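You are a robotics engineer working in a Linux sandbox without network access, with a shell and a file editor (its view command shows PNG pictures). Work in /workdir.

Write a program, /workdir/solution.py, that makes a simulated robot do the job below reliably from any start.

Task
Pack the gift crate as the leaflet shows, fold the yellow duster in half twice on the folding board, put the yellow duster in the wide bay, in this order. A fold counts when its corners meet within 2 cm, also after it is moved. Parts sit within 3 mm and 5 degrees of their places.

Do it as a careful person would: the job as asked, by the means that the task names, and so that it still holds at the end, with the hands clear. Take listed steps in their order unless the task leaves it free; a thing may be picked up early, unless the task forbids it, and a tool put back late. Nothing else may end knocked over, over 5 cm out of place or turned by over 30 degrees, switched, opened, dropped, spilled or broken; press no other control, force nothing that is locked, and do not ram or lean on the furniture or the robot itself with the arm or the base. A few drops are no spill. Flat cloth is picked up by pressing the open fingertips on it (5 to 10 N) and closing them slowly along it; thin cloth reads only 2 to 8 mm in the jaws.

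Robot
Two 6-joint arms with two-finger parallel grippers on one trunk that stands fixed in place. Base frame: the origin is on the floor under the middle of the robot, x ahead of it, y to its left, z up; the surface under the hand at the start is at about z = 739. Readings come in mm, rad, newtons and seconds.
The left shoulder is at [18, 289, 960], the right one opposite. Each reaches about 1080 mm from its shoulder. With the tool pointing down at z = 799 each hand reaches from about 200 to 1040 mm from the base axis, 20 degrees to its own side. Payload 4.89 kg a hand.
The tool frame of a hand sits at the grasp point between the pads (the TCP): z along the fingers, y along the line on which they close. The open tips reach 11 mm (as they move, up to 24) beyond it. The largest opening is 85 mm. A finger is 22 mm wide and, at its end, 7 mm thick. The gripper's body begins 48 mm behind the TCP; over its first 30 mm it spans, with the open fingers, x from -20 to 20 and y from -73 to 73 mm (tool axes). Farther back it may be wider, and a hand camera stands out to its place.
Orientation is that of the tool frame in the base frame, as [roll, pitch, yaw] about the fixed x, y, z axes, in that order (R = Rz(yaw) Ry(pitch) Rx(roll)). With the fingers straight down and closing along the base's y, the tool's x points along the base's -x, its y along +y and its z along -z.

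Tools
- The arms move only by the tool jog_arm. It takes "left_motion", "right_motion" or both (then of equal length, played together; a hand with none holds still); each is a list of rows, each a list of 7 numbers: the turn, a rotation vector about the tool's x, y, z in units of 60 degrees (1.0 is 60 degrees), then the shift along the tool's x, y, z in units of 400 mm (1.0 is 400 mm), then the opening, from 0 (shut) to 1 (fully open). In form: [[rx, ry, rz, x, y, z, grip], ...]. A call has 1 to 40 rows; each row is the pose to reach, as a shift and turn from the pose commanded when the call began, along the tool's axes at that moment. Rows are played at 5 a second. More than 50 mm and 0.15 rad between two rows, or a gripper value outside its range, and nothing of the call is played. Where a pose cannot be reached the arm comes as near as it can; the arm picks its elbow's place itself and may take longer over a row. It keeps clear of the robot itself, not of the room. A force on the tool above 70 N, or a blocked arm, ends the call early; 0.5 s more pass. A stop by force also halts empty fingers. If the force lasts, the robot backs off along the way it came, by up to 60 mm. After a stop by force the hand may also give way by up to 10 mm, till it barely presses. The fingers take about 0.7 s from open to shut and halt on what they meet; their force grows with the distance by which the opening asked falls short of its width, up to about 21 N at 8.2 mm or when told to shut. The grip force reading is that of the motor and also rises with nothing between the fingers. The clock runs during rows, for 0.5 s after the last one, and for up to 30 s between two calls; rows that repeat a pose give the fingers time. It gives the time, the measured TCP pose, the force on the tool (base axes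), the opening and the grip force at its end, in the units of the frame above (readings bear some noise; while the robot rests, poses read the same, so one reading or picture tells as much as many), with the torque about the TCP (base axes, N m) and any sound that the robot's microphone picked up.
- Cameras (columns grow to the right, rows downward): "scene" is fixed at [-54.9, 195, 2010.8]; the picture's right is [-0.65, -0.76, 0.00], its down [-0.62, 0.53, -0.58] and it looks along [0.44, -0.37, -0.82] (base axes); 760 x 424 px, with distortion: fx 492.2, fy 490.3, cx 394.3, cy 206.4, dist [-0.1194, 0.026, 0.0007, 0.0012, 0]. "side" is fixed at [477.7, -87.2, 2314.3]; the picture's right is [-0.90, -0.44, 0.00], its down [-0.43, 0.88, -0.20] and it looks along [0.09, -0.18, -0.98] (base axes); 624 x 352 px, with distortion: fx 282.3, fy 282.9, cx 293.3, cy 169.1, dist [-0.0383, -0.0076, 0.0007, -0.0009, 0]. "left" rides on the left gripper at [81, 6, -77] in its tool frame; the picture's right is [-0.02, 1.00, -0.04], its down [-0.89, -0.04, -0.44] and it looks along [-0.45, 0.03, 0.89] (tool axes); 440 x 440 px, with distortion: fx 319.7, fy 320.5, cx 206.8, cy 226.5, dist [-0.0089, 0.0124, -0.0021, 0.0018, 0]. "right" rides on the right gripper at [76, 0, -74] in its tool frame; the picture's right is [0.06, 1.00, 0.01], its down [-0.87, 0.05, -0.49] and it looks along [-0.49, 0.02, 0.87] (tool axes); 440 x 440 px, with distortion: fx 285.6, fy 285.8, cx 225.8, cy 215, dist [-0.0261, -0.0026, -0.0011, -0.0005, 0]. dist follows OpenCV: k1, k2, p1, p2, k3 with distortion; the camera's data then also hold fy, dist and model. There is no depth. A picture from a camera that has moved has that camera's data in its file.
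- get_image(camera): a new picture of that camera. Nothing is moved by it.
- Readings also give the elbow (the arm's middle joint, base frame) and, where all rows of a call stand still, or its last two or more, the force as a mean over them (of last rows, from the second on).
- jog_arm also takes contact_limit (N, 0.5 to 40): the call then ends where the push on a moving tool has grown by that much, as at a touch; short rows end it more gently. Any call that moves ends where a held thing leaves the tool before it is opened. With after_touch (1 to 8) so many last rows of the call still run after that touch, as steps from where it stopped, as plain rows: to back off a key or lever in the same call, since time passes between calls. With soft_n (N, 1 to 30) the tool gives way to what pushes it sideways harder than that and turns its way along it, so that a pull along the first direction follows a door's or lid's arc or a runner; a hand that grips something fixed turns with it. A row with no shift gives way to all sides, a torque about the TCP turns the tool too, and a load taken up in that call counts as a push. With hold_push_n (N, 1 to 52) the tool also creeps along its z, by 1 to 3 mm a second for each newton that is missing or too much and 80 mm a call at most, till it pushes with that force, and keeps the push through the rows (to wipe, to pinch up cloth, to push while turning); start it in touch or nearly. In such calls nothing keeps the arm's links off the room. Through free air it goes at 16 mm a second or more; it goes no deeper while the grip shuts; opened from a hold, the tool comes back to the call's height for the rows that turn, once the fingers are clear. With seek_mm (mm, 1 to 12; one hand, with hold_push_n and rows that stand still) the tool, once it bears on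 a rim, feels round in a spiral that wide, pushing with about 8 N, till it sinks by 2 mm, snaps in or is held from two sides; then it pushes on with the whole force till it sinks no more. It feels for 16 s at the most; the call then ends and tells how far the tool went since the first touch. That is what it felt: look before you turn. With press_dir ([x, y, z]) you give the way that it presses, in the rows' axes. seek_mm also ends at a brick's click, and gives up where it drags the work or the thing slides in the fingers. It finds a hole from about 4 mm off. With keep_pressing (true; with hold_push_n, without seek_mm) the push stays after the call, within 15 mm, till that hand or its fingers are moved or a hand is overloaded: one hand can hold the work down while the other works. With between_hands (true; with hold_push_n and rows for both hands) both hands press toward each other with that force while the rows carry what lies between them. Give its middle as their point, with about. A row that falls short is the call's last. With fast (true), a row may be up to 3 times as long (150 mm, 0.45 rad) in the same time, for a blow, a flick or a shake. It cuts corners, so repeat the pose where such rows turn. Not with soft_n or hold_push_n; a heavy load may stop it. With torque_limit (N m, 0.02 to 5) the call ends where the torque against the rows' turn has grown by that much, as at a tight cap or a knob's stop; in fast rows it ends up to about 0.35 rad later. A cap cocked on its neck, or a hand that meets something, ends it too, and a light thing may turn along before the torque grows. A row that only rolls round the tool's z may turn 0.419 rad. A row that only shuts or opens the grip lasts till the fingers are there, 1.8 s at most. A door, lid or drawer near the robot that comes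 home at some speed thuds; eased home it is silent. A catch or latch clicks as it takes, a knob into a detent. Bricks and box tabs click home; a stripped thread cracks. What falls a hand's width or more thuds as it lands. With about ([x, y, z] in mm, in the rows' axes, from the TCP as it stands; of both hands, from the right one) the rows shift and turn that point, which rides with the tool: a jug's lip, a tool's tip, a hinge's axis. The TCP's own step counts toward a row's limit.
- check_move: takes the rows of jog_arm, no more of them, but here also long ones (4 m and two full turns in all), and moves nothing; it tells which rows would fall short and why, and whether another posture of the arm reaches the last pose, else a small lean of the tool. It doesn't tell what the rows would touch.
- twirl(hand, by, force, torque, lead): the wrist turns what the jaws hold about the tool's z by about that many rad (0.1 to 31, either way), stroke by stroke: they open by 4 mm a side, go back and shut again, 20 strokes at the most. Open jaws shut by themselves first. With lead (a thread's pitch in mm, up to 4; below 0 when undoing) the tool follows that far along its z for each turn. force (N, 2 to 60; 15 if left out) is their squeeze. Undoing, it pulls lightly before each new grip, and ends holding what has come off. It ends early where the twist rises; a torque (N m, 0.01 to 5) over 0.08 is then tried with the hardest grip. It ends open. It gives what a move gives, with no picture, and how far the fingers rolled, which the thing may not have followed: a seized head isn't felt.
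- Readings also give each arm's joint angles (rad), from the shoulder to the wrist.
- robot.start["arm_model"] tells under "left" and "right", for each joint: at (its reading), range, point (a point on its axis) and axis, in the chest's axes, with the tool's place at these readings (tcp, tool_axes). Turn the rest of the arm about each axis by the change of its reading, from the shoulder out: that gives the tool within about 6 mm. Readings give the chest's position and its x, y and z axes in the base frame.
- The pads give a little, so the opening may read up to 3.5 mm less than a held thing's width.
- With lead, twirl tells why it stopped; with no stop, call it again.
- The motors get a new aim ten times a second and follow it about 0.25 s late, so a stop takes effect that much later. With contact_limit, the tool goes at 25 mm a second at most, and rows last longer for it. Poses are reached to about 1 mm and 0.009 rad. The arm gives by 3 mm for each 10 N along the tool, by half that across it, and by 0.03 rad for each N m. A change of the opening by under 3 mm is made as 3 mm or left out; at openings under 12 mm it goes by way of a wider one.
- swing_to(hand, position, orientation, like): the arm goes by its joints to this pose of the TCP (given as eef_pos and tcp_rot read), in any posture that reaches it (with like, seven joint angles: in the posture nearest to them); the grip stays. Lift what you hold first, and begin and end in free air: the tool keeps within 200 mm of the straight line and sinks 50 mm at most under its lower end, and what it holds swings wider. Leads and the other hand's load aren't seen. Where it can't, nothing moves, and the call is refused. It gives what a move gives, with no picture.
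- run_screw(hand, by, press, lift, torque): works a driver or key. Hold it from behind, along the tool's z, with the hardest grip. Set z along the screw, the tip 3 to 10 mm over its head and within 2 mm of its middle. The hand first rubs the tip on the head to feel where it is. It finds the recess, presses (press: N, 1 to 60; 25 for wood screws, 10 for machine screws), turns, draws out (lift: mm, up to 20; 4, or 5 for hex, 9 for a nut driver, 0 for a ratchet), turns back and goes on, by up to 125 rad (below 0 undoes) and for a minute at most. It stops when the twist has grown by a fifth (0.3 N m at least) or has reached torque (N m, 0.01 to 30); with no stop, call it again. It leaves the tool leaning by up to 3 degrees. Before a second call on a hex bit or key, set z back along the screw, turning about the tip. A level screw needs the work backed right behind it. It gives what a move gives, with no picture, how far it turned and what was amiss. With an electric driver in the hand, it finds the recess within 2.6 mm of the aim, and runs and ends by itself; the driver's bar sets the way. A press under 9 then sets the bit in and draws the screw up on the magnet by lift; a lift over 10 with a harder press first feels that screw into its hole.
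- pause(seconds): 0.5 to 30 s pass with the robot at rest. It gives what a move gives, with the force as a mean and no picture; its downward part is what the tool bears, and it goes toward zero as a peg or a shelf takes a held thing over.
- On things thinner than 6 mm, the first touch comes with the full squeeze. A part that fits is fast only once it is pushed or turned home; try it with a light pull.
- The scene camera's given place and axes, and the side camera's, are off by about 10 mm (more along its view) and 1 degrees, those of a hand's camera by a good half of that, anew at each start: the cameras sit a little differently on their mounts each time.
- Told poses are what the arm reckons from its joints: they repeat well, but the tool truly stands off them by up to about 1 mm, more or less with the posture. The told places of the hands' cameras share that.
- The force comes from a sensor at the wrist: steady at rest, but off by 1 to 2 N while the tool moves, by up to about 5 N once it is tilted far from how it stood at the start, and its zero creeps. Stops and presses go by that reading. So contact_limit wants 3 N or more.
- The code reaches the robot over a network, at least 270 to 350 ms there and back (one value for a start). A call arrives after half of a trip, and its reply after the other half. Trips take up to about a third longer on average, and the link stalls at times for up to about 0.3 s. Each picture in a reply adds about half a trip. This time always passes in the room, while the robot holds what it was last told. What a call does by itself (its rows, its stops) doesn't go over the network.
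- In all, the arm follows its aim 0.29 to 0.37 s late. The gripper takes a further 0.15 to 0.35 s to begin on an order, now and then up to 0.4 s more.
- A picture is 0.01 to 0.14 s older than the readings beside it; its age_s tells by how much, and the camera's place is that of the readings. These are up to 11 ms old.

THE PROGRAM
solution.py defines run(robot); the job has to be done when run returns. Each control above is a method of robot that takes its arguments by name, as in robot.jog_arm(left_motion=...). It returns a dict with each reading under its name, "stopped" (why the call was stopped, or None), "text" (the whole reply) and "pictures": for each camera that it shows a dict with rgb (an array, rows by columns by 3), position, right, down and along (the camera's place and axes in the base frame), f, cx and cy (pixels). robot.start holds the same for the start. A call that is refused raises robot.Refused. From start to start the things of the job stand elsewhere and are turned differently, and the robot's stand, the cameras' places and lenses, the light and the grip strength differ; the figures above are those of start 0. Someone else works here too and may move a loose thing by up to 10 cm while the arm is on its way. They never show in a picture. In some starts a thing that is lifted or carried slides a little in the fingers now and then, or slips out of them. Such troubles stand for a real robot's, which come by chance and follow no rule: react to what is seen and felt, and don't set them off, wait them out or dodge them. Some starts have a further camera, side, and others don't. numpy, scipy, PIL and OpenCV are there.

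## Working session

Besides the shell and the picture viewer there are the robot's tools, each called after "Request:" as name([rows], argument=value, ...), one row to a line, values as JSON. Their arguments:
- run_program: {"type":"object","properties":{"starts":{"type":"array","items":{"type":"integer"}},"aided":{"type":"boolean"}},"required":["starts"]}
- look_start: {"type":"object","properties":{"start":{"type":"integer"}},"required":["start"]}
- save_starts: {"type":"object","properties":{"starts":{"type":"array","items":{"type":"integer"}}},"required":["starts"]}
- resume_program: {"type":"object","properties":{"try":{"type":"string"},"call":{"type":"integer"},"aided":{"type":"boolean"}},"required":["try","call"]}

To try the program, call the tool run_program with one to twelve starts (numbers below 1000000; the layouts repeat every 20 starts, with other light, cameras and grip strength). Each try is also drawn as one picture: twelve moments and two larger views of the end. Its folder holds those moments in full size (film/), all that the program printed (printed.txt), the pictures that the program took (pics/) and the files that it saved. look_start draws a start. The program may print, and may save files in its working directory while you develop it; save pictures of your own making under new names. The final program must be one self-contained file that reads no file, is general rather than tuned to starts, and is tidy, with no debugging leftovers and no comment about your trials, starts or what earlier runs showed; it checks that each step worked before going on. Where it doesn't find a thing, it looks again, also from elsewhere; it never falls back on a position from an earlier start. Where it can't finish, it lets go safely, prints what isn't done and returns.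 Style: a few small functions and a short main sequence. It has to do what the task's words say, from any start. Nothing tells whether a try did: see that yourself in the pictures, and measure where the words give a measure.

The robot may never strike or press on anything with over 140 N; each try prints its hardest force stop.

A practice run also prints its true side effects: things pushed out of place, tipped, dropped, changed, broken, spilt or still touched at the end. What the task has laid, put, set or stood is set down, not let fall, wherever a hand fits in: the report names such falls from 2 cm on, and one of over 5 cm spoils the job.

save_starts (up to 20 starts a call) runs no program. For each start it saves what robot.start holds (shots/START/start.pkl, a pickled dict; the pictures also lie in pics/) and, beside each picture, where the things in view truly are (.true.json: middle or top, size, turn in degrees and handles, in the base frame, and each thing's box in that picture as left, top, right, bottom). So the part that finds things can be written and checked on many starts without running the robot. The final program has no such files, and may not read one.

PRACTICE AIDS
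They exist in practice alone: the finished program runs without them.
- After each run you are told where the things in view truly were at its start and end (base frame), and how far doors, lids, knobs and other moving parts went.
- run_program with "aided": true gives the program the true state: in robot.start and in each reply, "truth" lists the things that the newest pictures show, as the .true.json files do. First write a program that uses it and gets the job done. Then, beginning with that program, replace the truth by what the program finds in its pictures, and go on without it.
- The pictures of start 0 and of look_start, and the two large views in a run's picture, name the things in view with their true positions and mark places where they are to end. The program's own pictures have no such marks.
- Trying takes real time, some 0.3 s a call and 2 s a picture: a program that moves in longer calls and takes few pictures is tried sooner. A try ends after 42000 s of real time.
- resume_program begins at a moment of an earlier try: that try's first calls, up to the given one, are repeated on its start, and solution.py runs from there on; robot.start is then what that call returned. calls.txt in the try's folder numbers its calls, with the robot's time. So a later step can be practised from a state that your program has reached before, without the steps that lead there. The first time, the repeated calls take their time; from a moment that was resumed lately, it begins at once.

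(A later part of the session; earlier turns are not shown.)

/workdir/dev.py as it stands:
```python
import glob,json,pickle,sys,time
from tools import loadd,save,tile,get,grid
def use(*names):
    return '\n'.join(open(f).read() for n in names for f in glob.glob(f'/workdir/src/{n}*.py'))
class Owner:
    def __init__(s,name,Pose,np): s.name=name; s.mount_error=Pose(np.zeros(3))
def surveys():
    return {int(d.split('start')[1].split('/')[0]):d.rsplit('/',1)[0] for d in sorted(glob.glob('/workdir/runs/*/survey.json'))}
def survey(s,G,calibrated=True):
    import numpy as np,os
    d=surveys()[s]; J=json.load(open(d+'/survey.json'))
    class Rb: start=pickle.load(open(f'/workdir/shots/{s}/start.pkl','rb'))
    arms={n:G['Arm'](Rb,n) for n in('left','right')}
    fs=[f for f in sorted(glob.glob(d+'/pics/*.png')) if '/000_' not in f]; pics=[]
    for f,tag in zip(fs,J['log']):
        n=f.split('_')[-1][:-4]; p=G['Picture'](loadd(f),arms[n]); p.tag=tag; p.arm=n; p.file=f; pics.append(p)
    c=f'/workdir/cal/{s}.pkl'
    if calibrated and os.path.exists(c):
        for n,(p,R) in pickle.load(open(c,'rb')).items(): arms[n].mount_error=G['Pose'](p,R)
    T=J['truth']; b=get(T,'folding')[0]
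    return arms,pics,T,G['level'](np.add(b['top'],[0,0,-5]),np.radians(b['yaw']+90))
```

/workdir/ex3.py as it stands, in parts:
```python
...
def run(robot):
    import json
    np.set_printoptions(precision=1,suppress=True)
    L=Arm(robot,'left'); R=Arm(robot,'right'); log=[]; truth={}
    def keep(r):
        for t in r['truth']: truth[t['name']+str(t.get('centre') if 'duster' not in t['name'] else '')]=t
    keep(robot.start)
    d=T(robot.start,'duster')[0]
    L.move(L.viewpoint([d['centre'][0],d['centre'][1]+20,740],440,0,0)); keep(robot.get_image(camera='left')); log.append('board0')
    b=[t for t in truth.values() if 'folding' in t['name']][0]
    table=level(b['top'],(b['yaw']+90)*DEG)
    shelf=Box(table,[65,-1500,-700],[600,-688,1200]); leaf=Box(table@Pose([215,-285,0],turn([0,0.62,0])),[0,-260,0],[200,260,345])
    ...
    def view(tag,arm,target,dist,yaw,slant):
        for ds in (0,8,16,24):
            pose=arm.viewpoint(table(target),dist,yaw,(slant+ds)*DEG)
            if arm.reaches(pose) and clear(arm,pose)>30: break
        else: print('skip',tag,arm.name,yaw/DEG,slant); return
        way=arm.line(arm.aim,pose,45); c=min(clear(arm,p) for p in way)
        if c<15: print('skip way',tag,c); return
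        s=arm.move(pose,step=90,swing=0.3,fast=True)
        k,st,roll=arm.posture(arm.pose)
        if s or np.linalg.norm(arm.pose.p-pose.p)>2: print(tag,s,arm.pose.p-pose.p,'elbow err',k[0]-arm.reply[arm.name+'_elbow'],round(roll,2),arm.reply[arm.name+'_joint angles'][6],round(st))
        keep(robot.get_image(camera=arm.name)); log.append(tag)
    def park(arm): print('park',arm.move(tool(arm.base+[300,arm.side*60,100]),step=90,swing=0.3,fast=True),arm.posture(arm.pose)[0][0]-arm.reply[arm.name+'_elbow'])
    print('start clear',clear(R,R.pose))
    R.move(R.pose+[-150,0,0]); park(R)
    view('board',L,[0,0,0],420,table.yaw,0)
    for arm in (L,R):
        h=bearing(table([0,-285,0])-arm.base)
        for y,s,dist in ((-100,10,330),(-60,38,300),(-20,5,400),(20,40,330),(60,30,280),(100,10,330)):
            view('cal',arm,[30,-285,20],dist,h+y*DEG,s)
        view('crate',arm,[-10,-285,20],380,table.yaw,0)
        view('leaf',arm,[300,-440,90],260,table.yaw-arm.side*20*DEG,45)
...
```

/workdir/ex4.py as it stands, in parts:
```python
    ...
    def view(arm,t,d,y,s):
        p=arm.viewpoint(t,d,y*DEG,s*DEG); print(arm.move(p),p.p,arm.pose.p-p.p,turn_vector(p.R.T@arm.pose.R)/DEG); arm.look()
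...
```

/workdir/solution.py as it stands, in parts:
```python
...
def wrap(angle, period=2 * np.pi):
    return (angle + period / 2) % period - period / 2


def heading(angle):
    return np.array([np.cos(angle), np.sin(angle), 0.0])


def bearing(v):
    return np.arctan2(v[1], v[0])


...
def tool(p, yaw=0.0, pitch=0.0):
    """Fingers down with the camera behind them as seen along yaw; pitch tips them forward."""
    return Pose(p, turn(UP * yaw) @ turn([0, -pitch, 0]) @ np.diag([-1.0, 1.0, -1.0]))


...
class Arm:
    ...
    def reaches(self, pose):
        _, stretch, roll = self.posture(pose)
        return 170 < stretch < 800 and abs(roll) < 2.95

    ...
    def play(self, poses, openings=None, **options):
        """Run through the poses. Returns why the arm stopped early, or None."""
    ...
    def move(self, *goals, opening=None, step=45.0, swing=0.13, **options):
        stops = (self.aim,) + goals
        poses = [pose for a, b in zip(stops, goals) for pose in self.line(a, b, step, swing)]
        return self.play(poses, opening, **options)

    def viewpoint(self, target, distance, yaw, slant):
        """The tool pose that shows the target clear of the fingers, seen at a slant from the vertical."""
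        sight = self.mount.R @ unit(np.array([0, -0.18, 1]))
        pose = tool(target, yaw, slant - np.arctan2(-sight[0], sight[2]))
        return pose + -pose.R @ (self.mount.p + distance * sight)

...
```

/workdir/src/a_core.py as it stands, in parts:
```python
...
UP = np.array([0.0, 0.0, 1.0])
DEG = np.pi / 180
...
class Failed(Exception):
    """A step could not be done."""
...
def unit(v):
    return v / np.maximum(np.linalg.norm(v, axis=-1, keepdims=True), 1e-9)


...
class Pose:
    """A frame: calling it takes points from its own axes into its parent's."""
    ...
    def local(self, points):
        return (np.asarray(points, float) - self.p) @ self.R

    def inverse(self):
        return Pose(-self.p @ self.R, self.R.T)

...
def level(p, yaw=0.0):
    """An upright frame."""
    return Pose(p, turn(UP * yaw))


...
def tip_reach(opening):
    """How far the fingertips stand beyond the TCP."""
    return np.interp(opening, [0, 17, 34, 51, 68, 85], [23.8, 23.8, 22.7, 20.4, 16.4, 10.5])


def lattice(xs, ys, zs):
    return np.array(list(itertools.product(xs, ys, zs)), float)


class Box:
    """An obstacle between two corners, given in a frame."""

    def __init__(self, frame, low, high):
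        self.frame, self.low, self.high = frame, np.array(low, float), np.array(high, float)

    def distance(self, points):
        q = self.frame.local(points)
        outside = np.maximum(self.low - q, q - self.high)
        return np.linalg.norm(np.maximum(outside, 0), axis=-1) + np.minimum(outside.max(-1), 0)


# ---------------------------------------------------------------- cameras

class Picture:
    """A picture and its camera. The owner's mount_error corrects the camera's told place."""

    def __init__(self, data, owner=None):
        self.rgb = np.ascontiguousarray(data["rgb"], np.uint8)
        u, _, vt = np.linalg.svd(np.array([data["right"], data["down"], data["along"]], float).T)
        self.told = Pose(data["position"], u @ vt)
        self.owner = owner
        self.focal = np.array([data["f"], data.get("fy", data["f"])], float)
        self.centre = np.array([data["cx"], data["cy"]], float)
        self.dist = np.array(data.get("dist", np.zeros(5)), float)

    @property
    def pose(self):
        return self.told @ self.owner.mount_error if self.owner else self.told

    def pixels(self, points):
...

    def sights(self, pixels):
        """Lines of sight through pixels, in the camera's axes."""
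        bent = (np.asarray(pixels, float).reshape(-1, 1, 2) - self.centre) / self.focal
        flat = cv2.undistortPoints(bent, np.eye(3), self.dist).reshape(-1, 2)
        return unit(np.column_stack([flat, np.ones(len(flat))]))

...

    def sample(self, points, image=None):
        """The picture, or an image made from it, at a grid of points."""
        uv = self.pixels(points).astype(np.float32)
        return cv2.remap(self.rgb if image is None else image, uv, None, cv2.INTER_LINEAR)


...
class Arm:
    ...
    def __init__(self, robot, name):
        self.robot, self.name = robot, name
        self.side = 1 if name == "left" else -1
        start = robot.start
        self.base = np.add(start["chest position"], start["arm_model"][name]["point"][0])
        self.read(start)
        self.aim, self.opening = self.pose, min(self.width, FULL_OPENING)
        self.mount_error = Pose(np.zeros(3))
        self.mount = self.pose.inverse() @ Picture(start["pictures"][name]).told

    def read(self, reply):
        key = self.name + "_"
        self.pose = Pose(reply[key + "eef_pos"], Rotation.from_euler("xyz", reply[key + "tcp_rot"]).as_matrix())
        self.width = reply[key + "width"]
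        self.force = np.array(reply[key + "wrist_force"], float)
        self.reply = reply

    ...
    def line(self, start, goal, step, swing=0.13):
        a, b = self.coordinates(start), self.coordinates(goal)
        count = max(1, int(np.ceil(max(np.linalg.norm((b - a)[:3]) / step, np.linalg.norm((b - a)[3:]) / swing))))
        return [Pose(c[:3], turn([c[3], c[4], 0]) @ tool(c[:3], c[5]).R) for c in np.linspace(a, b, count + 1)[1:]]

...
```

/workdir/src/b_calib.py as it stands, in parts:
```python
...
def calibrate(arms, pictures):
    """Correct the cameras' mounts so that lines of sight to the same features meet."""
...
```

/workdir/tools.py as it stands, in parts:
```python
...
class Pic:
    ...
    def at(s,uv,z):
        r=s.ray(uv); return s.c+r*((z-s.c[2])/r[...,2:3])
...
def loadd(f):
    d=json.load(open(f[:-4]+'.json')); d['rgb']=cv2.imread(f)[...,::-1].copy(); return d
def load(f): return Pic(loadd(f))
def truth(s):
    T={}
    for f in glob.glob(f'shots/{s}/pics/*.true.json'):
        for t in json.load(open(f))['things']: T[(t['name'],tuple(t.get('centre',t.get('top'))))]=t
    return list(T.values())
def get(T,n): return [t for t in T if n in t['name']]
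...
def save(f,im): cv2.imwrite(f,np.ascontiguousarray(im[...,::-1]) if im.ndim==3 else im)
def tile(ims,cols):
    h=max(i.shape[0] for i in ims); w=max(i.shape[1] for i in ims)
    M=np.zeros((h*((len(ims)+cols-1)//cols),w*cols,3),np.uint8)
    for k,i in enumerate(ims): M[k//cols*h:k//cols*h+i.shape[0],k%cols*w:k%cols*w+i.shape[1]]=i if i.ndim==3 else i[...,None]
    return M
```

View /workdir/v/a.png

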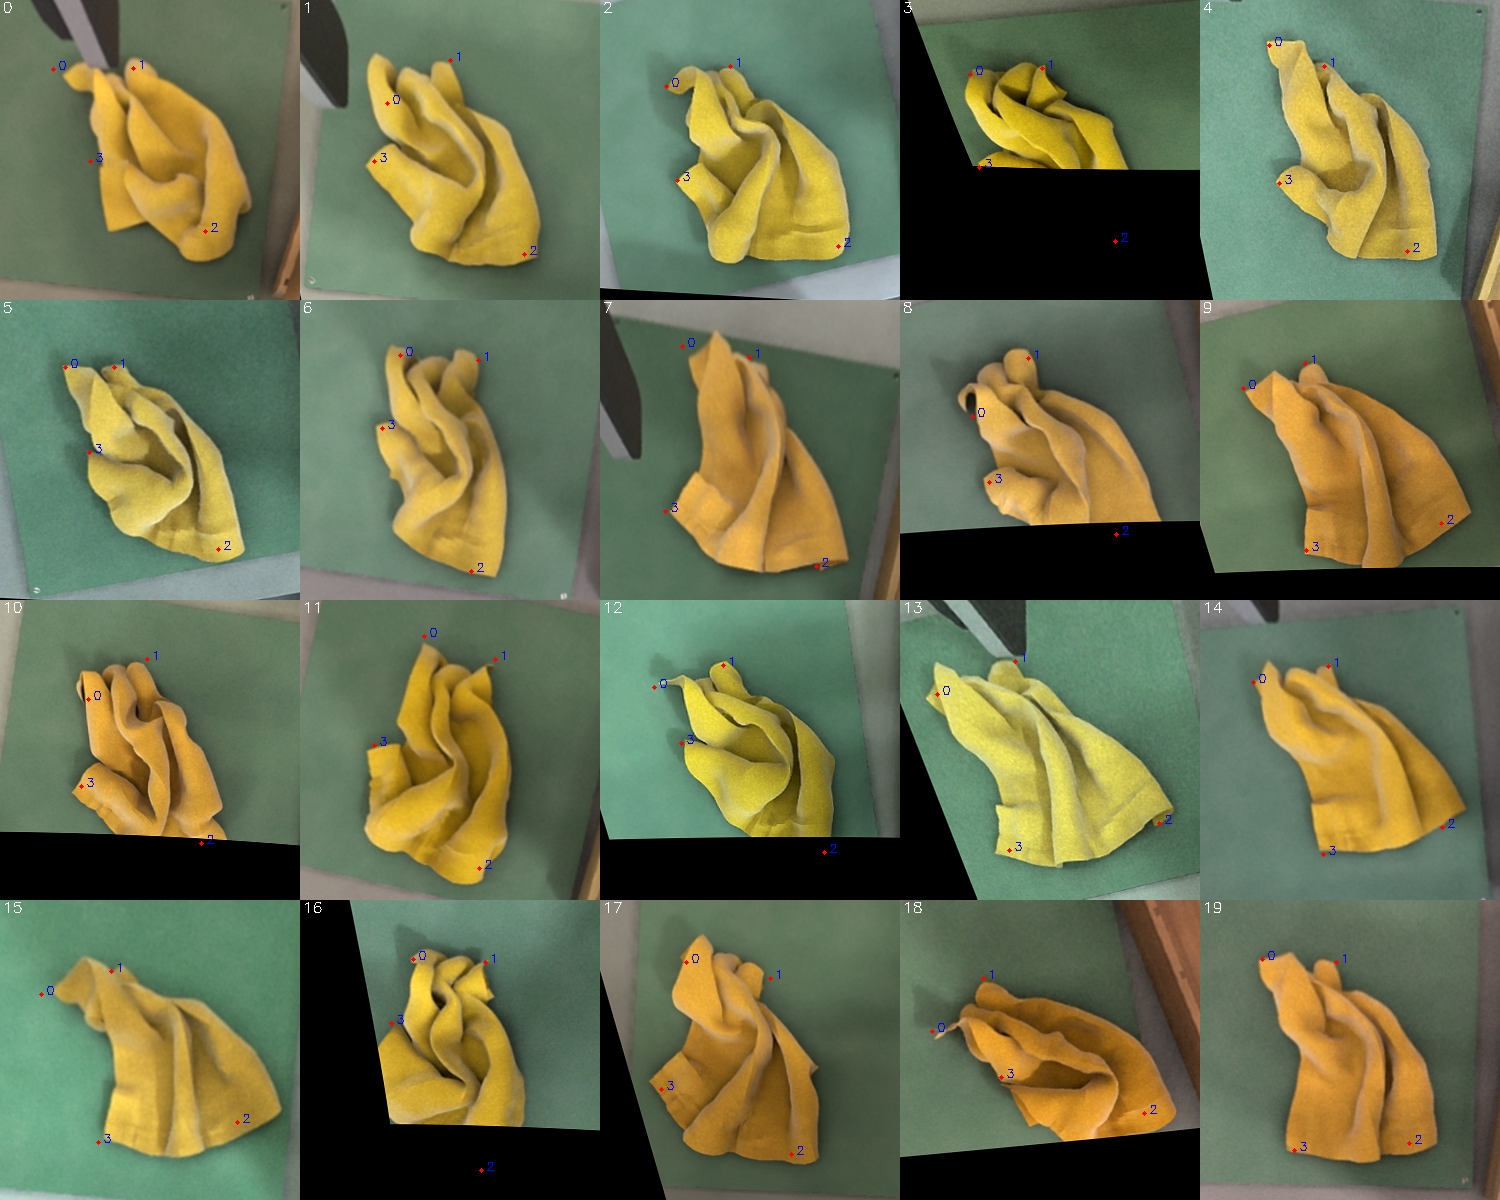

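```bash
cd /workdir; python3 - <<'E'
import re
s=open('src/a_core.py').read()
s=s.replace('''def lattice(xs, ys, zs):
    return np.array(list(itertools.product(xs, ys, zs)), float)
''','''def lattice(xs, ys, zs):
    return np.array(list(itertools.product(xs, ys, zs)), float)


def sheet(xs, ys, z=0.0):
    """A level grid of points, indexed by x and then y."""
    return np.stack(np.meshgrid(xs, ys, [z], indexing="ij"), -1)[:, :, 0].astype(float)


def finger_blocks(opening):
    """The corners of convex blocks that make up the two fingers, in tool axes."""
    inner, tip = opening / 2, tip_reach(opening)
    levels = [(11, inner, inner + 7, tip), (11, inner, inner + 10, tip - 20), (11, inner, inner + 14, tip - 37),
              (19, inner, inner + 30, tip - 45), (20, 0, max(inner + 30, 62), -80)]
    return [np.vstack([lattice([-x, x], [side * y0, side * y1], [z]) for x, y0, y1, z in pair])
            for side in (1, -1) for pair in zip(levels, levels[1:])]
''')
s=s.replace('''        self.dist = np.array(data.get("dist", np.zeros(5)), float)
''','''        self.dist = np.array(data.get("dist", np.zeros(5)), float)
        self.tone = np.log(cv2.GaussianBlur(self.rgb.astype(np.float32), (0, 0), 0.6) + 12)
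        self.clear = np.pad(np.ones(np.subtract(self.rgb.shape[:2], 6), np.float32), 3)
        for block in finger_blocks(owner.width) if owner else []:
            self.hide(owner.pose(block), margin=9)
''')
s=s.replace('''    def sights(self, pixels):''','''    def hide(self, corners, margin=3):
        """Leave out the part of the picture that a convex body covers."""
        hull = cv2.convexHull(self.pixels(corners).round().astype(np.int32))
        cv2.fillConvexPoly(self.clear, hull, 0)
        cv2.polylines(self.clear, [hull], True, 0, 2 * margin)

    def sights(self, pixels):''')
s=s.replace('''    def sample(self, points, image=None):
        """The picture, or an image made from it, at a grid of points."""
        uv = self.pixels(points).astype(np.float32)
        return cv2.remap(self.rgb if image is None else image, uv, None, cv2.INTER_LINEAR)
''','''    def at(self, pixels):
        """Log colours at a grid of pixels, and which of them are in clear view."""
        pixels = pixels.astype(np.float32)
        return (cv2.remap(self.tone, pixels, None, cv2.INTER_LINEAR, borderMode=cv2.BORDER_REPLICATE),
                cv2.remap(self.clear, pixels, None, cv2.INTER_NEAREST) > 0)

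    def sample(self, points):
        return self.at(self.pixels(points))
''')
open('src/a_core.py','w').write(s)
s=open('dev.py').read()
s=s.replace("p=G['Picture'](loadd(f),arms[n]);","p=pic(G,f,arms[n]);")
s+='''def pic(G,f,arm,width=85):
    d=loadd(f); arm.width=width; arm.pose=G['Picture'](d).told@arm.mount.inverse()
    return G['Picture'](d,arm)
def draw(p,segs,sc=2,col=(0,255,255),im=None):
    import cv2,numpy as np
    if im is None:
        im=cv2.resize(p.rgb,None,fx=sc,fy=sc,interpolation=cv2.INTER_CUBIC)
        cv2.drawContours(im,cv2.findContours(cv2.resize(p.clear,None,fx=sc,fy=sc).astype('u1'),1,1)[0],-1,(255,0,255),1)
    if len(segs):
        for a,b in ((p.pixels(np.array(segs))+.5)*sc-.5): cv2.line(im,tuple((a*16).astype(int)),tuple((b*16).astype(int)),col,1,cv2.LINE_AA,4)
    return im
'''
open('dev.py','w').write(s)
E
cat > t_m.py <<'E'
from dev import *
exec(use('a_','b_'))
arms,pics,T,table=survey(0,globals())
ims=[]
for n,a,w in ((36,'right',4.8),(87,'right',41.2),(17,'left',85)):
    p=pic(globals(),f'runs/005_start0/pics/{n:03d}_{a}.png',arms[a],w)
    segs=[arms[a].pose([b[i],b[i+4]]) for b in finger_blocks(w) for i in range(4)]
    ims.append(draw(p,segs,1)[::-1,::-1][:260])
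save('v/a.png',tile(ims,3))
for s in range(20):
    from tools import truth
    T=truth(s)
    if not get(T,'folding'): continue
    b=get(T,'folding')[0]; tb=level(b['top'],np.radians(b['yaw']+90)); p=Picture(loadd(f'shots/{s}/pics/000_left.png'))
    o=[]
    for P in (tb(sheet(np.arange(180,230,5),np.arange(0,150,5))),tb(sheet(np.arange(-150,150,5),[140,-140])),sheet(np.arange(-30,30,5),np.arange(-30,30,5))+get(T,'duster')[0]['centre'],tb(sheet(np.arange(-100,100,5),np.arange(-280,-230,5)))):
        t,ok=p.sample(P); m=np.median(t[ok],0); o.append(np.r_[m[0]-m[1],m[2]-m[1]])
    print(s,o[0],*[x-o[0] for x in o[1:]])
E
python3 t_m.py
```

```text
0 [ 0.08 -0.06] [-0.2  -0.16] [ 0.2  -0.81] [ 0.25 -0.32]
1 [ 0.01 -0.08] [-0.18 -0.11] [ 0.17 -0.69] [ 0.18 -0.32]
2 [-0.05  0.03] [-0.22 -0.14] [ 0.17 -0.71] [ 0.21 -0.32]
3 [-0.03 -0.14] [-0.2  -0.15] [ 0.18 -1.26] [ 0.23 -0.22]
4 [-0.04 -0.01] [-0.22 -0.11] [ 0.18 -0.72] [ 0.2  -0.42]
5 [-0.1  -0.01] [-0.23 -0.13] [ 0.23 -0.63] [ 0.24 -0.2 ]
6 [ 0.06 -0.01] [-0.24 -0.12] [ 0.13 -0.62] [ 0.25 -0.24]
7 [ 0.01 -0.06] [-0.22 -0.14] [ 0.28 -0.65] [ 0.22 -0.29]
8 [0.04 0.01] [-0.17 -0.11] [ 0.21 -0.57] [ 0.2  -0.36]
9 [ 0.06 -0.05] [-0.2  -0.21] [ 0.27 -0.66] [ 0.25 -0.32]
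11 [ 0.07 -0.07] [-0.25 -0.15] [ 0.18 -1.18] [ 0.13 -0.31]
12 [-0.1  -0.05] [-0.21 -0.14] [ 0.2  -0.84] [ 0.21 -0.47]
14 [0.01 0.  ] [-0.22 -0.11] [ 0.23 -0.89] [ 0.23 -0.3 ]
15 [-0.09 -0.06] [-0.25 -0.16] [ 0.29 -0.66] [ 0.32 -0.29]
16 [-0.04  0.  ] [-0.19 -0.15] [ 0.22 -0.79] [ 0.24 -0.29]
17 [ 0.04 -0.09] [-0.18 -0.14] [ 0.29 -0.7 ] [ 0.34 -0.29]
18 [ 0.06 -0.05] [-0.2  -0.42] [ 0.27 -0.9 ] [ 0.3  -0.27]
19 [ 0.09 -0.03] [-0.23 -0.14] [ 0.25 -0.68] [ 0.18 -0.24]
```

View /workdir/v/a.png

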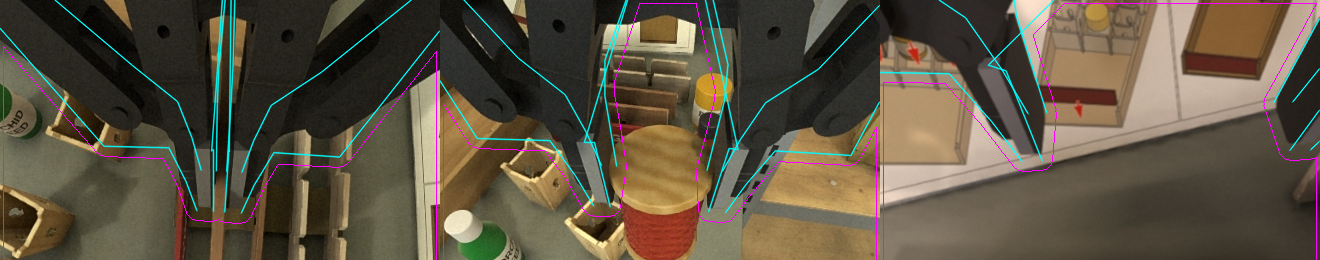

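```bash
cd /workdir; python3 - <<'E'
s=open('src/a_core.py').read()
s=s.replace('''        for block in finger_blocks(owner.width) if owner else []:''','''        for block in finger_blocks(owner.width) + [PALM] if owner else []:''')
s=s.replace('''class Box:''','''PALM = lattice([-32, 32], [-40, 40], [-80, -66])


class Box:''')
s=s.replace('''np.minimum(outside.max(-1), 0)
''','''np.minimum(outside.max(-1), 0)

    def hides(self, points, eye):
        q = self.frame.local(points)
        ray = self.frame.local(eye) - q + 1e-9
        a, b = (self.low + 0.3 - q) / ray, (self.high - 0.3 - q) / ray
        return np.maximum(np.minimum(a, b).max(-1), 0) < np.minimum(np.maximum(a, b).min(-1), 1)
''')
s=s.replace('''        self.mount_error = Pose(np.zeros(3))
''','''        self.mount_error = Pose(np.zeros(3))
        self.grey = np.zeros(3)
''')
open('src/a_core.py','w').write(s)
E
cat > src/c_vision.py <<'E'


# ---------------------------------------------------------------- edges

def chroma(tone):
    """Red and blue against green."""
    return tone[..., ::2] - tone[..., 1:2]


def pieces(corners, length=12.0, closed=False):
    """A polyline as short segments."""
    corners = np.array(list(corners) + list(corners[:1] if closed else []), float)
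    cuts = [np.linspace(a, b, 1 + max(1, round(np.linalg.norm(b - a) / length))) for a, b in zip(corners, corners[1:])]
    return np.concatenate([np.stack([cut[:-1], cut[1:]], 1) for cut in cuts])


def rectangle(half_x, half_y, z):
    return np.array([[half_x, half_y, z], [-half_x, half_y, z], [-half_x, -half_y, z], [half_x, -half_y, z]], float)


def nearest_edges(picture, segments, reach):
    """Per segment: the edge point seen beside it, the image normal, its strength, and whether it is in view."""
    ends = picture.pixels(segments)
    middle, along = ends.mean(1), ends[:, 1] - ends[:, 0]
    normal = unit(along[:, ::-1] * [1, -1])
    across = np.arange(-reach - 1, reach + 1.25, 0.5)
    grid = (middle[:, None, None] + np.linspace(-0.35, 0.35, 5)[:, None, None] * along[:, None, None]
            + across[:, None] * normal[:, None, None])
    tone, clear = picture.at(grid.reshape(len(ends), -1, 2))
    profile = np.exp(tone).reshape(len(ends), 5, -1, 3).mean(1)
    slope = np.linalg.norm((profile[:, 2:] - profile[:, :-2]) / profile.mean(1, keepdims=True), axis=-1)
    before, here, after = slope[:, :-2], slope[:, 1:-1], slope[:, 2:]
    peaks = here * (here >= before) * (here > after)
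    best = np.arange(len(ends)), (np.sqrt(peaks) * np.exp(-0.7 * (across[2:-2] / reach) ** 2)).argmax(1)
    shift = across[2:-2][best[1]] + 0.25 * np.clip((after - before) / (2 * here - before - after + 1e-9), -1, 1)[best]
    return middle + shift[:, None] * normal, normal, peaks[best], clear.all(1)


def fit_edges(pictures, edges, x, spread, reaches=(5, 3, 2), solids=()):
    """Adjust x till the segments edges(x, eye) lie on the pictures' edges.

    Returns x and the share of the visible segments that found an edge.
    """
    guess = x = np.array(x, float)
    eyes = [picture.pose.p for picture in pictures]
    for reach in reaches:
        found = []
        for picture, eye in zip(pictures, eyes):
            segments = edges(x, eye)
            point, normal, strength, seen = nearest_edges(picture, segments, reach)
            for solid in solids:
                seen &= ~solid.hides(segments.mean(1), eye)
            found.append((picture, eye, seen, point[seen], normal[seen], strength[seen]))
        weight = np.clip((np.concatenate([f[-1] for f in found]) - 0.02) / 0.06, 0, 1)

        def misses(x):
            return np.concatenate([((picture.pixels(edges(x, eye)[seen]).mean(1) - point) * normal).sum(1)
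                                   for picture, eye, seen, point, normal, _ in found])

        for _ in range(3):
            miss = misses(x)
            slopes = np.column_stack([(misses(x + step) - miss) * 100 for step in np.diag(spread) / 100])
            trust = weight / (1 + (miss / (0.3 * reach)) ** 2)
            x = x - spread * np.linalg.solve(slopes.T * trust @ slopes + np.eye(len(x)),
                                             slopes.T @ (trust * miss) + (x - guess) / spread)
    return x, (weight * (np.abs(misses(x)) < 1)).sum() / max(len(weight), 8)


# ---------------------------------------------------------------- the table

BOARD_HALF, BOARD_TOP = 160.0, 5.0


def spot_board(pictures, z):
    """The table's frame under the middle of the green folding board, roughly, and how clearly it shows."""
    best = (0.0, None)
    for yaw in np.arange(-30, 31, 2) * DEG:
        frame = level([550, 250, z + BOARD_TOP], yaw)
        points = frame(sheet(np.arange(-480, 480, 4), np.arange(-680, 680, 4)))
        score = np.zeros((4,) + points.shape[:2])
        for picture in pictures:
            tone, clear = picture.sample(points)
            green = np.where(clear, -chroma(tone)[..., 0], np.nan)
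            for k, (axis, sign) in enumerate(itertools.product((0, 1), (1, -1))):
                step = np.roll(green, 38 * sign, axis) - np.roll(green, 42 * sign, axis)
                step = ndimage.uniform_filter1d(np.clip(np.nan_to_num(step) / 0.15, -1, 1), 80, 1 - axis)
                score[k] = np.maximum(score[k], step)
        cell = np.unravel_index(score.mean(0).argmax(), score.shape[1:])
        if score.mean(0)[cell] > best[0]:
            best = score.mean(0)[cell], level(points[cell] - BOARD_TOP * UP, yaw)
    return best[1], best[0]


def fit_board(pictures, table):
    outline = pieces(rectangle(BOARD_HALF, BOARD_HALF, BOARD_TOP), 16, closed=True)
    outward = np.cross(unit(outline[:, 1] - outline[:, 0]), UP)

    def edges(x, eye):
        facing = outward @ table.local(eye) > BOARD_HALF
        return level(x[:3], x[3])(outline - BOARD_TOP * UP * facing[:, None, None])

    x, share = fit_edges(pictures, edges, [*table.p, table.yaw], [10, 10, 10, 0.05], (8, 5, 3, 2))
    return level(x[:3], x[3]), share


def table_grey(pictures, table):
    """The colour of the bare table beside the board, as these pictures show it."""
    points = table(sheet(np.arange(170, 200, 4), np.arange(-400, 150, 4)))
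    return np.median(np.vstack([tone[clear] for tone, clear in (p.sample(points) for p in pictures)]), axis=0)
E
cat > src/g_clothsee.py <<'E'


# ---------------------------------------------------------------- seeing the duster

class Cloth:
    """The duster's outline from above, in table axes, with its four likeliest corners."""

    def __init__(self, picture, table, hidden=()):
        points = sheet(np.arange(-260, 260), np.arange(-260, 300), BOARD_TOP + 3)
        tone, clear = picture.sample(table(points))
        red, blue = np.moveaxis(chroma(cv2.GaussianBlur(tone, (0, 0), 1) - picture.owner.grey), -1, 0)
        yellow = clear & (red > 0.02) & (blue < -0.25)
        for box in hidden:
            yellow &= ~box.hides(table(points), picture.pose.p)
        labels, count = ndimage.label(ndimage.binary_opening(yellow, iterations=2))
        on_board = np.abs(points[..., :2]).max(-1) < BOARD_HALF
        sizes = ndimage.sum(on_board, labels, np.arange(1, count + 1))
        if not count or sizes.max() < 3000:
            raise Failed("the duster is not to be seen on the folding board")
        self.mask = ndimage.binary_fill_holes(labels == 1 + sizes.argmax())
        trace = max(cv2.findContours(np.uint8(self.mask), cv2.RETR_EXTERNAL, cv2.CHAIN_APPROX_NONE)[0], key=len)
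        trace = ndimage.gaussian_filter1d(points[trace[:, 0, 1], trace[:, 0, 0], :2], 2, axis=0, mode="wrap")
        run = np.r_[0, np.cumsum(np.linalg.norm(np.diff(trace, axis=0), axis=1))]
        self.outline = np.column_stack([np.interp(np.arange(run[-1]), run, c) for c in trace.T])
        self.area = self.mask.sum()
        self.middle = points[self.mask, :2].mean(0)
        self.corners = self.outline[self.corner_indices()]

    def corner_indices(self):
        """The four tips of the outline that are sharpest and span the most, anticlockwise."""
        bend = 0
        for span in (15, 30):
            back = self.outline - np.roll(self.outline, span, 0)
            ahead = np.roll(self.outline, -span, 0) - self.outline
            bend = bend + np.arctan2(cross(back, ahead), (back * ahead).sum(1)) / 2
        tips = np.flatnonzero(bend == ndimage.maximum_filter1d(bend, 41, mode="wrap"))

        def merit(four):
            q = self.outline[list(four)]
            return cross(q[2] - q[0], q[3] - q[1]) / 2 / self.area + 0.5 * np.minimum(bend[list(four)], 1.4).sum()

        return list(max(itertools.combinations(tips, 4), key=merit))


def cross(a, b):
    return a[..., 0] * b[..., 1] - a[..., 1] * b[..., 0]
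E
cat >> dev.py <<'E'
def clothim(G,p,table,c=None,marks=(),half=200,txt=''):
    import cv2,numpy as np
    t,ok=p.sample(table(G['sheet'](np.arange(half,-half,-1),np.arange(half,-half,-1),8))); im=np.exp(t)-12; im=np.uint8(np.clip(im*235/np.percentile(im[...,0],98),0,255))
    f=lambda q:(int(half-q[1]),int(half-q[0]))
    if c is not None:
        cv2.polylines(im,[np.array([f(q) for q in c.outline])],True,(0,255,255))
        for q in c.corners: cv2.circle(im,f(q),6,(0,0,255),2)
    for k,q in enumerate(marks): cv2.circle(im,f(q),3,(255,0,0),-1); cv2.putText(im,str(k),(f(q)[0]+5,f(q)[1]),0,.5,(255,0,0))
    cv2.putText(im,txt,(2,16),0,.6,(255,255,255),2)
    return im
E
cat > t_m.py <<'E'
from dev import *
from tools import truth
exec(use('a_','b_','c_','g_'))
ims=[]
for s in range(20):
    class Rb: start=pickle.load(open(f'shots/{s}/start.pkl','rb'))
    L=Arm(Rb,'left'); p=Picture(Rb.start['pictures']['left'],L); T=truth(s); t0=time.time()
    tb,sc=spot_board([p],740); t2,sh=fit_board([p],tb)
    for b in get(T,'folding'): print(s,round(sc,2),tb.p[:2]-b['top'][:2],round(tb.yaw/DEG-90-b['yaw']),round(sh,2),t2.p+[0,0,5]-b['top'],round(t2.yaw/DEG-90-b['yaw'],1),round(time.time()-t0,1))
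    L.grey=table_grey([p],t2); c=Cloth(p,t2)
    if s not in(3,8,10,12,16): ims.append(clothim(globals(),p,t2,c,txt=str(s)))
save('v/a.png',cv2.resize(tile(ims,5),None,fx=.65,fy=.65,interpolation=cv2.INTER_AREA))
E
python3 t_m.py
```

```text
0 0.82 [-8.68 -9.96] 0 0.85 [-4.66 -8.65 -2.27] -0.6 0.3
1 0.85 [-12.05  -1.48] 2 0.87 [-10.68   0.4    6.11] -0.1 0.2
2 0.85 [-1.52  1.23] -1 0.95 [-0.88  0.05 -1.24] 0.0 0.2
3 0.38 [ 8.45 -0.22] 0 0.87 [ 9.46 -0.72 -3.63] -0.9 0.2
4 0.64 [ 2.69 -4.85] -1 0.86 [-1.87 -2.21  9.69] -0.3 0.2
5 0.91 [0.46 2.11] 0 0.95 [ 3.29  3.75 -2.76] 0.1 0.2
6 0.94 [5.31 5.99] 0 0.63 [1.87 6.33 1.55] -0.2 0.2
7 0.81 [-7.39 -5.44] 0 0.97 [-0.82 -5.28 -9.08] 0.6 0.2
8 0.64 [10.55  2.45] 2 0.69 [8.57 3.77 7.47] 0.8 0.2
9 0.58 [ -6.35 -16.05] 2 0.73 [-11.65 -16.26  15.3 ] -0.3 0.2
11 0.95 [-8.02 -0.03] 1 0.96 [-5.02  3.12 -3.03] 0.3 0.2
12 0.47 [ 5.14 -3.56] 0 0.99 [ 2.15 -1.11  0.99] 0.2 0.2
14 0.89 [ 9.04 -1.39] 0 0.68 [ 4.69  1.82 -6.82] -0.8 0.2
15 0.91 [  4.71 -12.84] -1 0.98 [  0.11 -12.89   7.22] -0.3 0.2
16 0.41 [ 2.56 -1.12] 1 0.97 [-0.68 -2.64  8.  ] 0.2 0.2
17 0.83 [11.83  3.71] 1 0.66 [ 7.96  9.53 -3.7 ] 0.0 0.2
18 0.55 [-2.8   5.07] 0 0.83 [-6.69  1.79 -4.01] -0.5 0.2
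19 0.87 [-1.22  1.54] -1 0.57 [-1.8   1.89  0.88] -0.3 0.2
```

View /workdir/v/a.png

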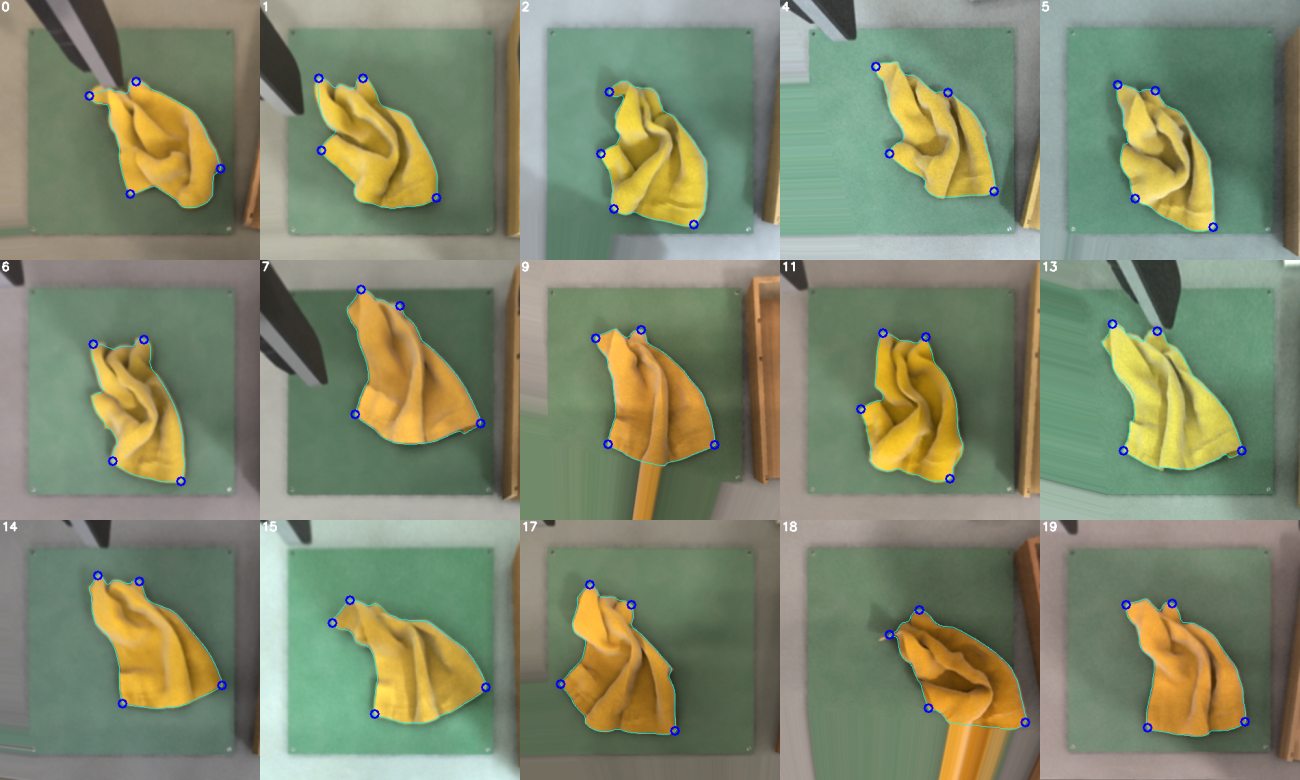

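```bash
cd /workdir
python3 - <<'E'
s=open('ex3.py').read()
s=s.replace("log=[]; truth={}","log=[]; truth={}; pics=[]")
s=s.replace("keep(robot.get_image(camera=arm.name)); log.append(tag)","r=robot.get_image(camera=arm.name); keep(r); log.append(tag); pics.append(Picture(r['pictures'][arm.name],arm))")
s+='''    park(R)
    calibrate([L,R],pics); table,sh=fit_board(pics[:8],table+[0,0,-5]); L.grey=table_grey(pics[:8],table)
    cloth(robot,L,R,table,[t for t in truth.values() if 'bay' in t['name']][0])

def cloth(robot,L,R,table,bay):
    import json
    log=[]
    W=lambda q,z:table([q[0],q[1],BOARD_TOP+z])
    def look(tag):
        L.aim=L.pose; L.move(L.viewpoint(table([0,0,0]),400,table.yaw,0),opening=85,step=90,swing=.3,fast=True)
        r=robot.get_image(camera='left'); c=Cloth(Picture(r['pictures']['left'],L),table,[Box(table,[-300,-500,0],[300,-175,50])])
        d=T(r,'duster')[0]; log.append([tag,d['lies_open'],table.local(d['own_corners']).round().tolist(),int(c.area),L.reply['t']])
        json.dump({'log':log,'table':[*table.p,table.yaw],'err':[L.mount_error.p.tolist(),L.mount_error.R.tolist()],'grey':L.grey.tolist()},open('cloth.json','w'))
        return c
    def at(q,z,yaw,pitch=0):
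        p=tool(W(q,z),yaw,pitch); return p+(-23.5*p.R[:,2]+UP*9*abs(np.sin(pitch)))
    def easy(yaw): return table.yaw+wrap(yaw+0.3,np.pi)-0.3
    notes=[]
    def pinch(arm,q,yaw,w,pitch=0):
        arm.move(at(q,90,yaw,pitch),opening=w,step=90,swing=.3,fast=True); arm.move(at(q,8,yaw,pitch),step=25)
        s=arm.play([arm.aim]*14,[w]*6+list(np.linspace(w,0,7)[1:])+[0,0],hold_push_n=6); notes.append((s,round(arm.force[2]),arm.width)); arm.aim=arm.pose
    def together(paths,w):
        r=robot.jog_arm(**{a.name+'_motion':a.rows(p,np.broadcast_to(w,len(p))) for a,p in paths.items()})
        if r['stopped']: print(r['stopped'])
        for a,p in paths.items(): a.read(r); a.aim=p[-1]; a.opening=np.ravel(w)[-1]
    sq=rectangle(125,125,0)[:,:2]
    def ordered(c): return min((np.roll(c.corners,k,0) for k in range(4)),key=lambda q:((q-q.mean(0)-sq)**2).sum())
    c=look('start')
    for k in range(8):
        q=ordered(c); need=((sq-q)*unit(q-c.middle)).sum(1)+0.5*np.linalg.norm(sq-q,axis=1)
        if c.area>57000 and np.linalg.norm(q-q.mean(0)-sq,axis=1).max()<14: break
        i=need.argmax(); near=c.outline[np.linalg.norm(c.outline-q[i],axis=1)<35]; inn=unit(unit(near.mean(0)-q[i])+0.5*unit(c.middle-q[i]))
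        y0=easy(bearing(inn)+np.pi/2); y1=y0+np.clip(wrap(bearing(-sq[i])-bearing(inn)),-.7,.7)
        pinch(L,q[i]+20*inn,y0,30); out=unit(sq[i]); g=sq[i]-14*out
        L.move(at(q[i]+20*inn,35,y0),at(g-20*out,25,y1),at(g,4,y1),step=20); notes.append(L.width)
        L.play([L.aim]*3+[at(g+3*out,15,y1),at(g+6*out,40,y1),at(g+6*out,80,y1)],45)
        c=look('pull%d'%i)
    two=int(abs(robot.start['left_eef_pos'][0])*10)%2
    def arc(a,b,yaw,pitch=0,n=20):
        D=np.linalg.norm(b-a); return [at(a+(b-a)*(1-np.cos(t))/2*.5+(b-a)*t/np.pi*.5,0.38*D*np.sin(t)+6*t/np.pi,yaw,pitch) for t in np.linspace(0,np.pi,n+1)[1:]]
    def edge(c,p,d):
        near=c.outline[np.abs(cross(c.outline-p,d))<12]; return p+d*((near-p)@d).max()
    def fold(c,grips,d):
        paths={}; off={}
        for arm,p in grips:
            a=edge(c,p,-d)+d*6; b=edge(c,p,d)-d*6
            for pitch,dy in itertools.product((0,-15,-25,-35,-45),(0,-15,-30)):
                yaw=easy(bearing(d)+np.pi/2)+dy*DEG; P=arc(a,b,yaw,pitch*DEG)
                if all(arm.reaches(x) for x in P+[P[0]+80*UP,P[-1]+80*UP]): break
            notes.append((arm.name,pitch,dy)); pinch(arm,a,yaw,32,pitch*DEG); paths[arm]=P
            off[arm]=[P[-1]]*3+[at(b+d*k,h,yaw,pitch*DEG) for k,h in((8,10),(16,18),(22,40),(22,80))]
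        together(paths,0); notes.append([a.width for a in paths]); together(off,30)
    q=ordered(c); m=q.mean(0); d=unit(q[0]+q[3]-q[1]-q[2]); n=np.array([-d[1],d[0]])
    fold(c,[(L,m+90*n),(R,m-90*n)] if two else [(L,m)],-d)
    if two: R.move(tool(R.base+[300,-60,100]),step=90,swing=.3,fast=True)
    c=look('fold two' if two else 'fold one')
    fold(c,[(L,c.middle)],n); c=look('fold2')
    a=edge(c,c.middle,n)-n*10; yaw=easy(bearing(d)); pinch(L,a,yaw,50); L.move(at(a-n*60,90,yaw),at(a-n*110,190,yaw),step=20); notes.append(L.width)
    b=table.local(bay['top'])[:2]; yb=(bay['yaw']+90)*DEG; nb=heading(yb-table.yaw+np.pi/2)[:2]
    L.move(at(b-nb*58,190,yb),step=25); L.move(at(b-nb*58,112,yb),at(b-nb*10,80,yb),at(b+nb*30,40,yb),at(b+nb*48,8,yb),step=15)
    L.play([L.aim]*3+[L.aim+UP*k for k in (10,30,70,110)],36)
    L.move(L.viewpoint(bay['top'],300,yb,0),opening=85); r=robot.get_image(camera='left'); d=T(r,'duster')[0]
    log.append(['bay',d['lies_open'],table.local(d['own_corners']).round().tolist(),0,L.reply['t']])
    J=json.load(open('cloth.json')); J['log']=log; J['notes']=str(notes); json.dump(J,open('cloth.json','w'))
'''
s=s.replace("print('park',","(").replace("print('start clear',clear(R,R.pose))","").replace("print('skip',tag,arm.name,yaw/DEG,slant); ","")
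open('ex5.py','w').write(s)
E
cat src/*.py ex5.py > solution.py; cat > t_cloth.py <<'E'
from dev import *
exec(use('a_','b_','c_','g_'))
rows=[]; sc=float(sys.argv[1])
for d in sys.argv[2:]:
    try: J=json.load(open(d+'/cloth.json'))
    except: continue
    s=int(d.split('start')[1])
    class Rb: start=pickle.load(open(f'shots/{s%20}/start.pkl','rb'))
    L=Arm(Rb,'left'); L.mount=L.pose.inverse()@Picture(loadd(d+'/pics/000_left.png')).told
    L.mount_error=Pose(J['err'][0],np.array(J['err'][1])); L.grey=np.array(J['grey']); table=level(J['table'][:3],J['table'][3])
    fs=sorted(glob.glob(d+'/pics/*left.png'))[-len(J['log']):]; ims=[]
    for f,l in zip(fs,J['log']):
        p=pic(globals(),f,L); C=np.array(l[2])
        if l[0]=='bay': o=np.array([-60,-285,0]); ims.append(clothim(globals(),p,table@Pose(o),None,C-o,txt='bay'))
        else: ims.append(clothim(globals(),p,table,Cloth(p,table,[Box(table,[-300,-500,0],[300,-175,50])]),C,txt=f'{s} {l[0]} {l[1]} {l[3]//100}'))
    rows+=ims
save('v/a.png',cv2.resize(tile(rows,int(1600/400/sc)),None,fx=sc,fy=sc,interpolation=cv2.INTER_AREA))
E
```

```text
(no output)
```

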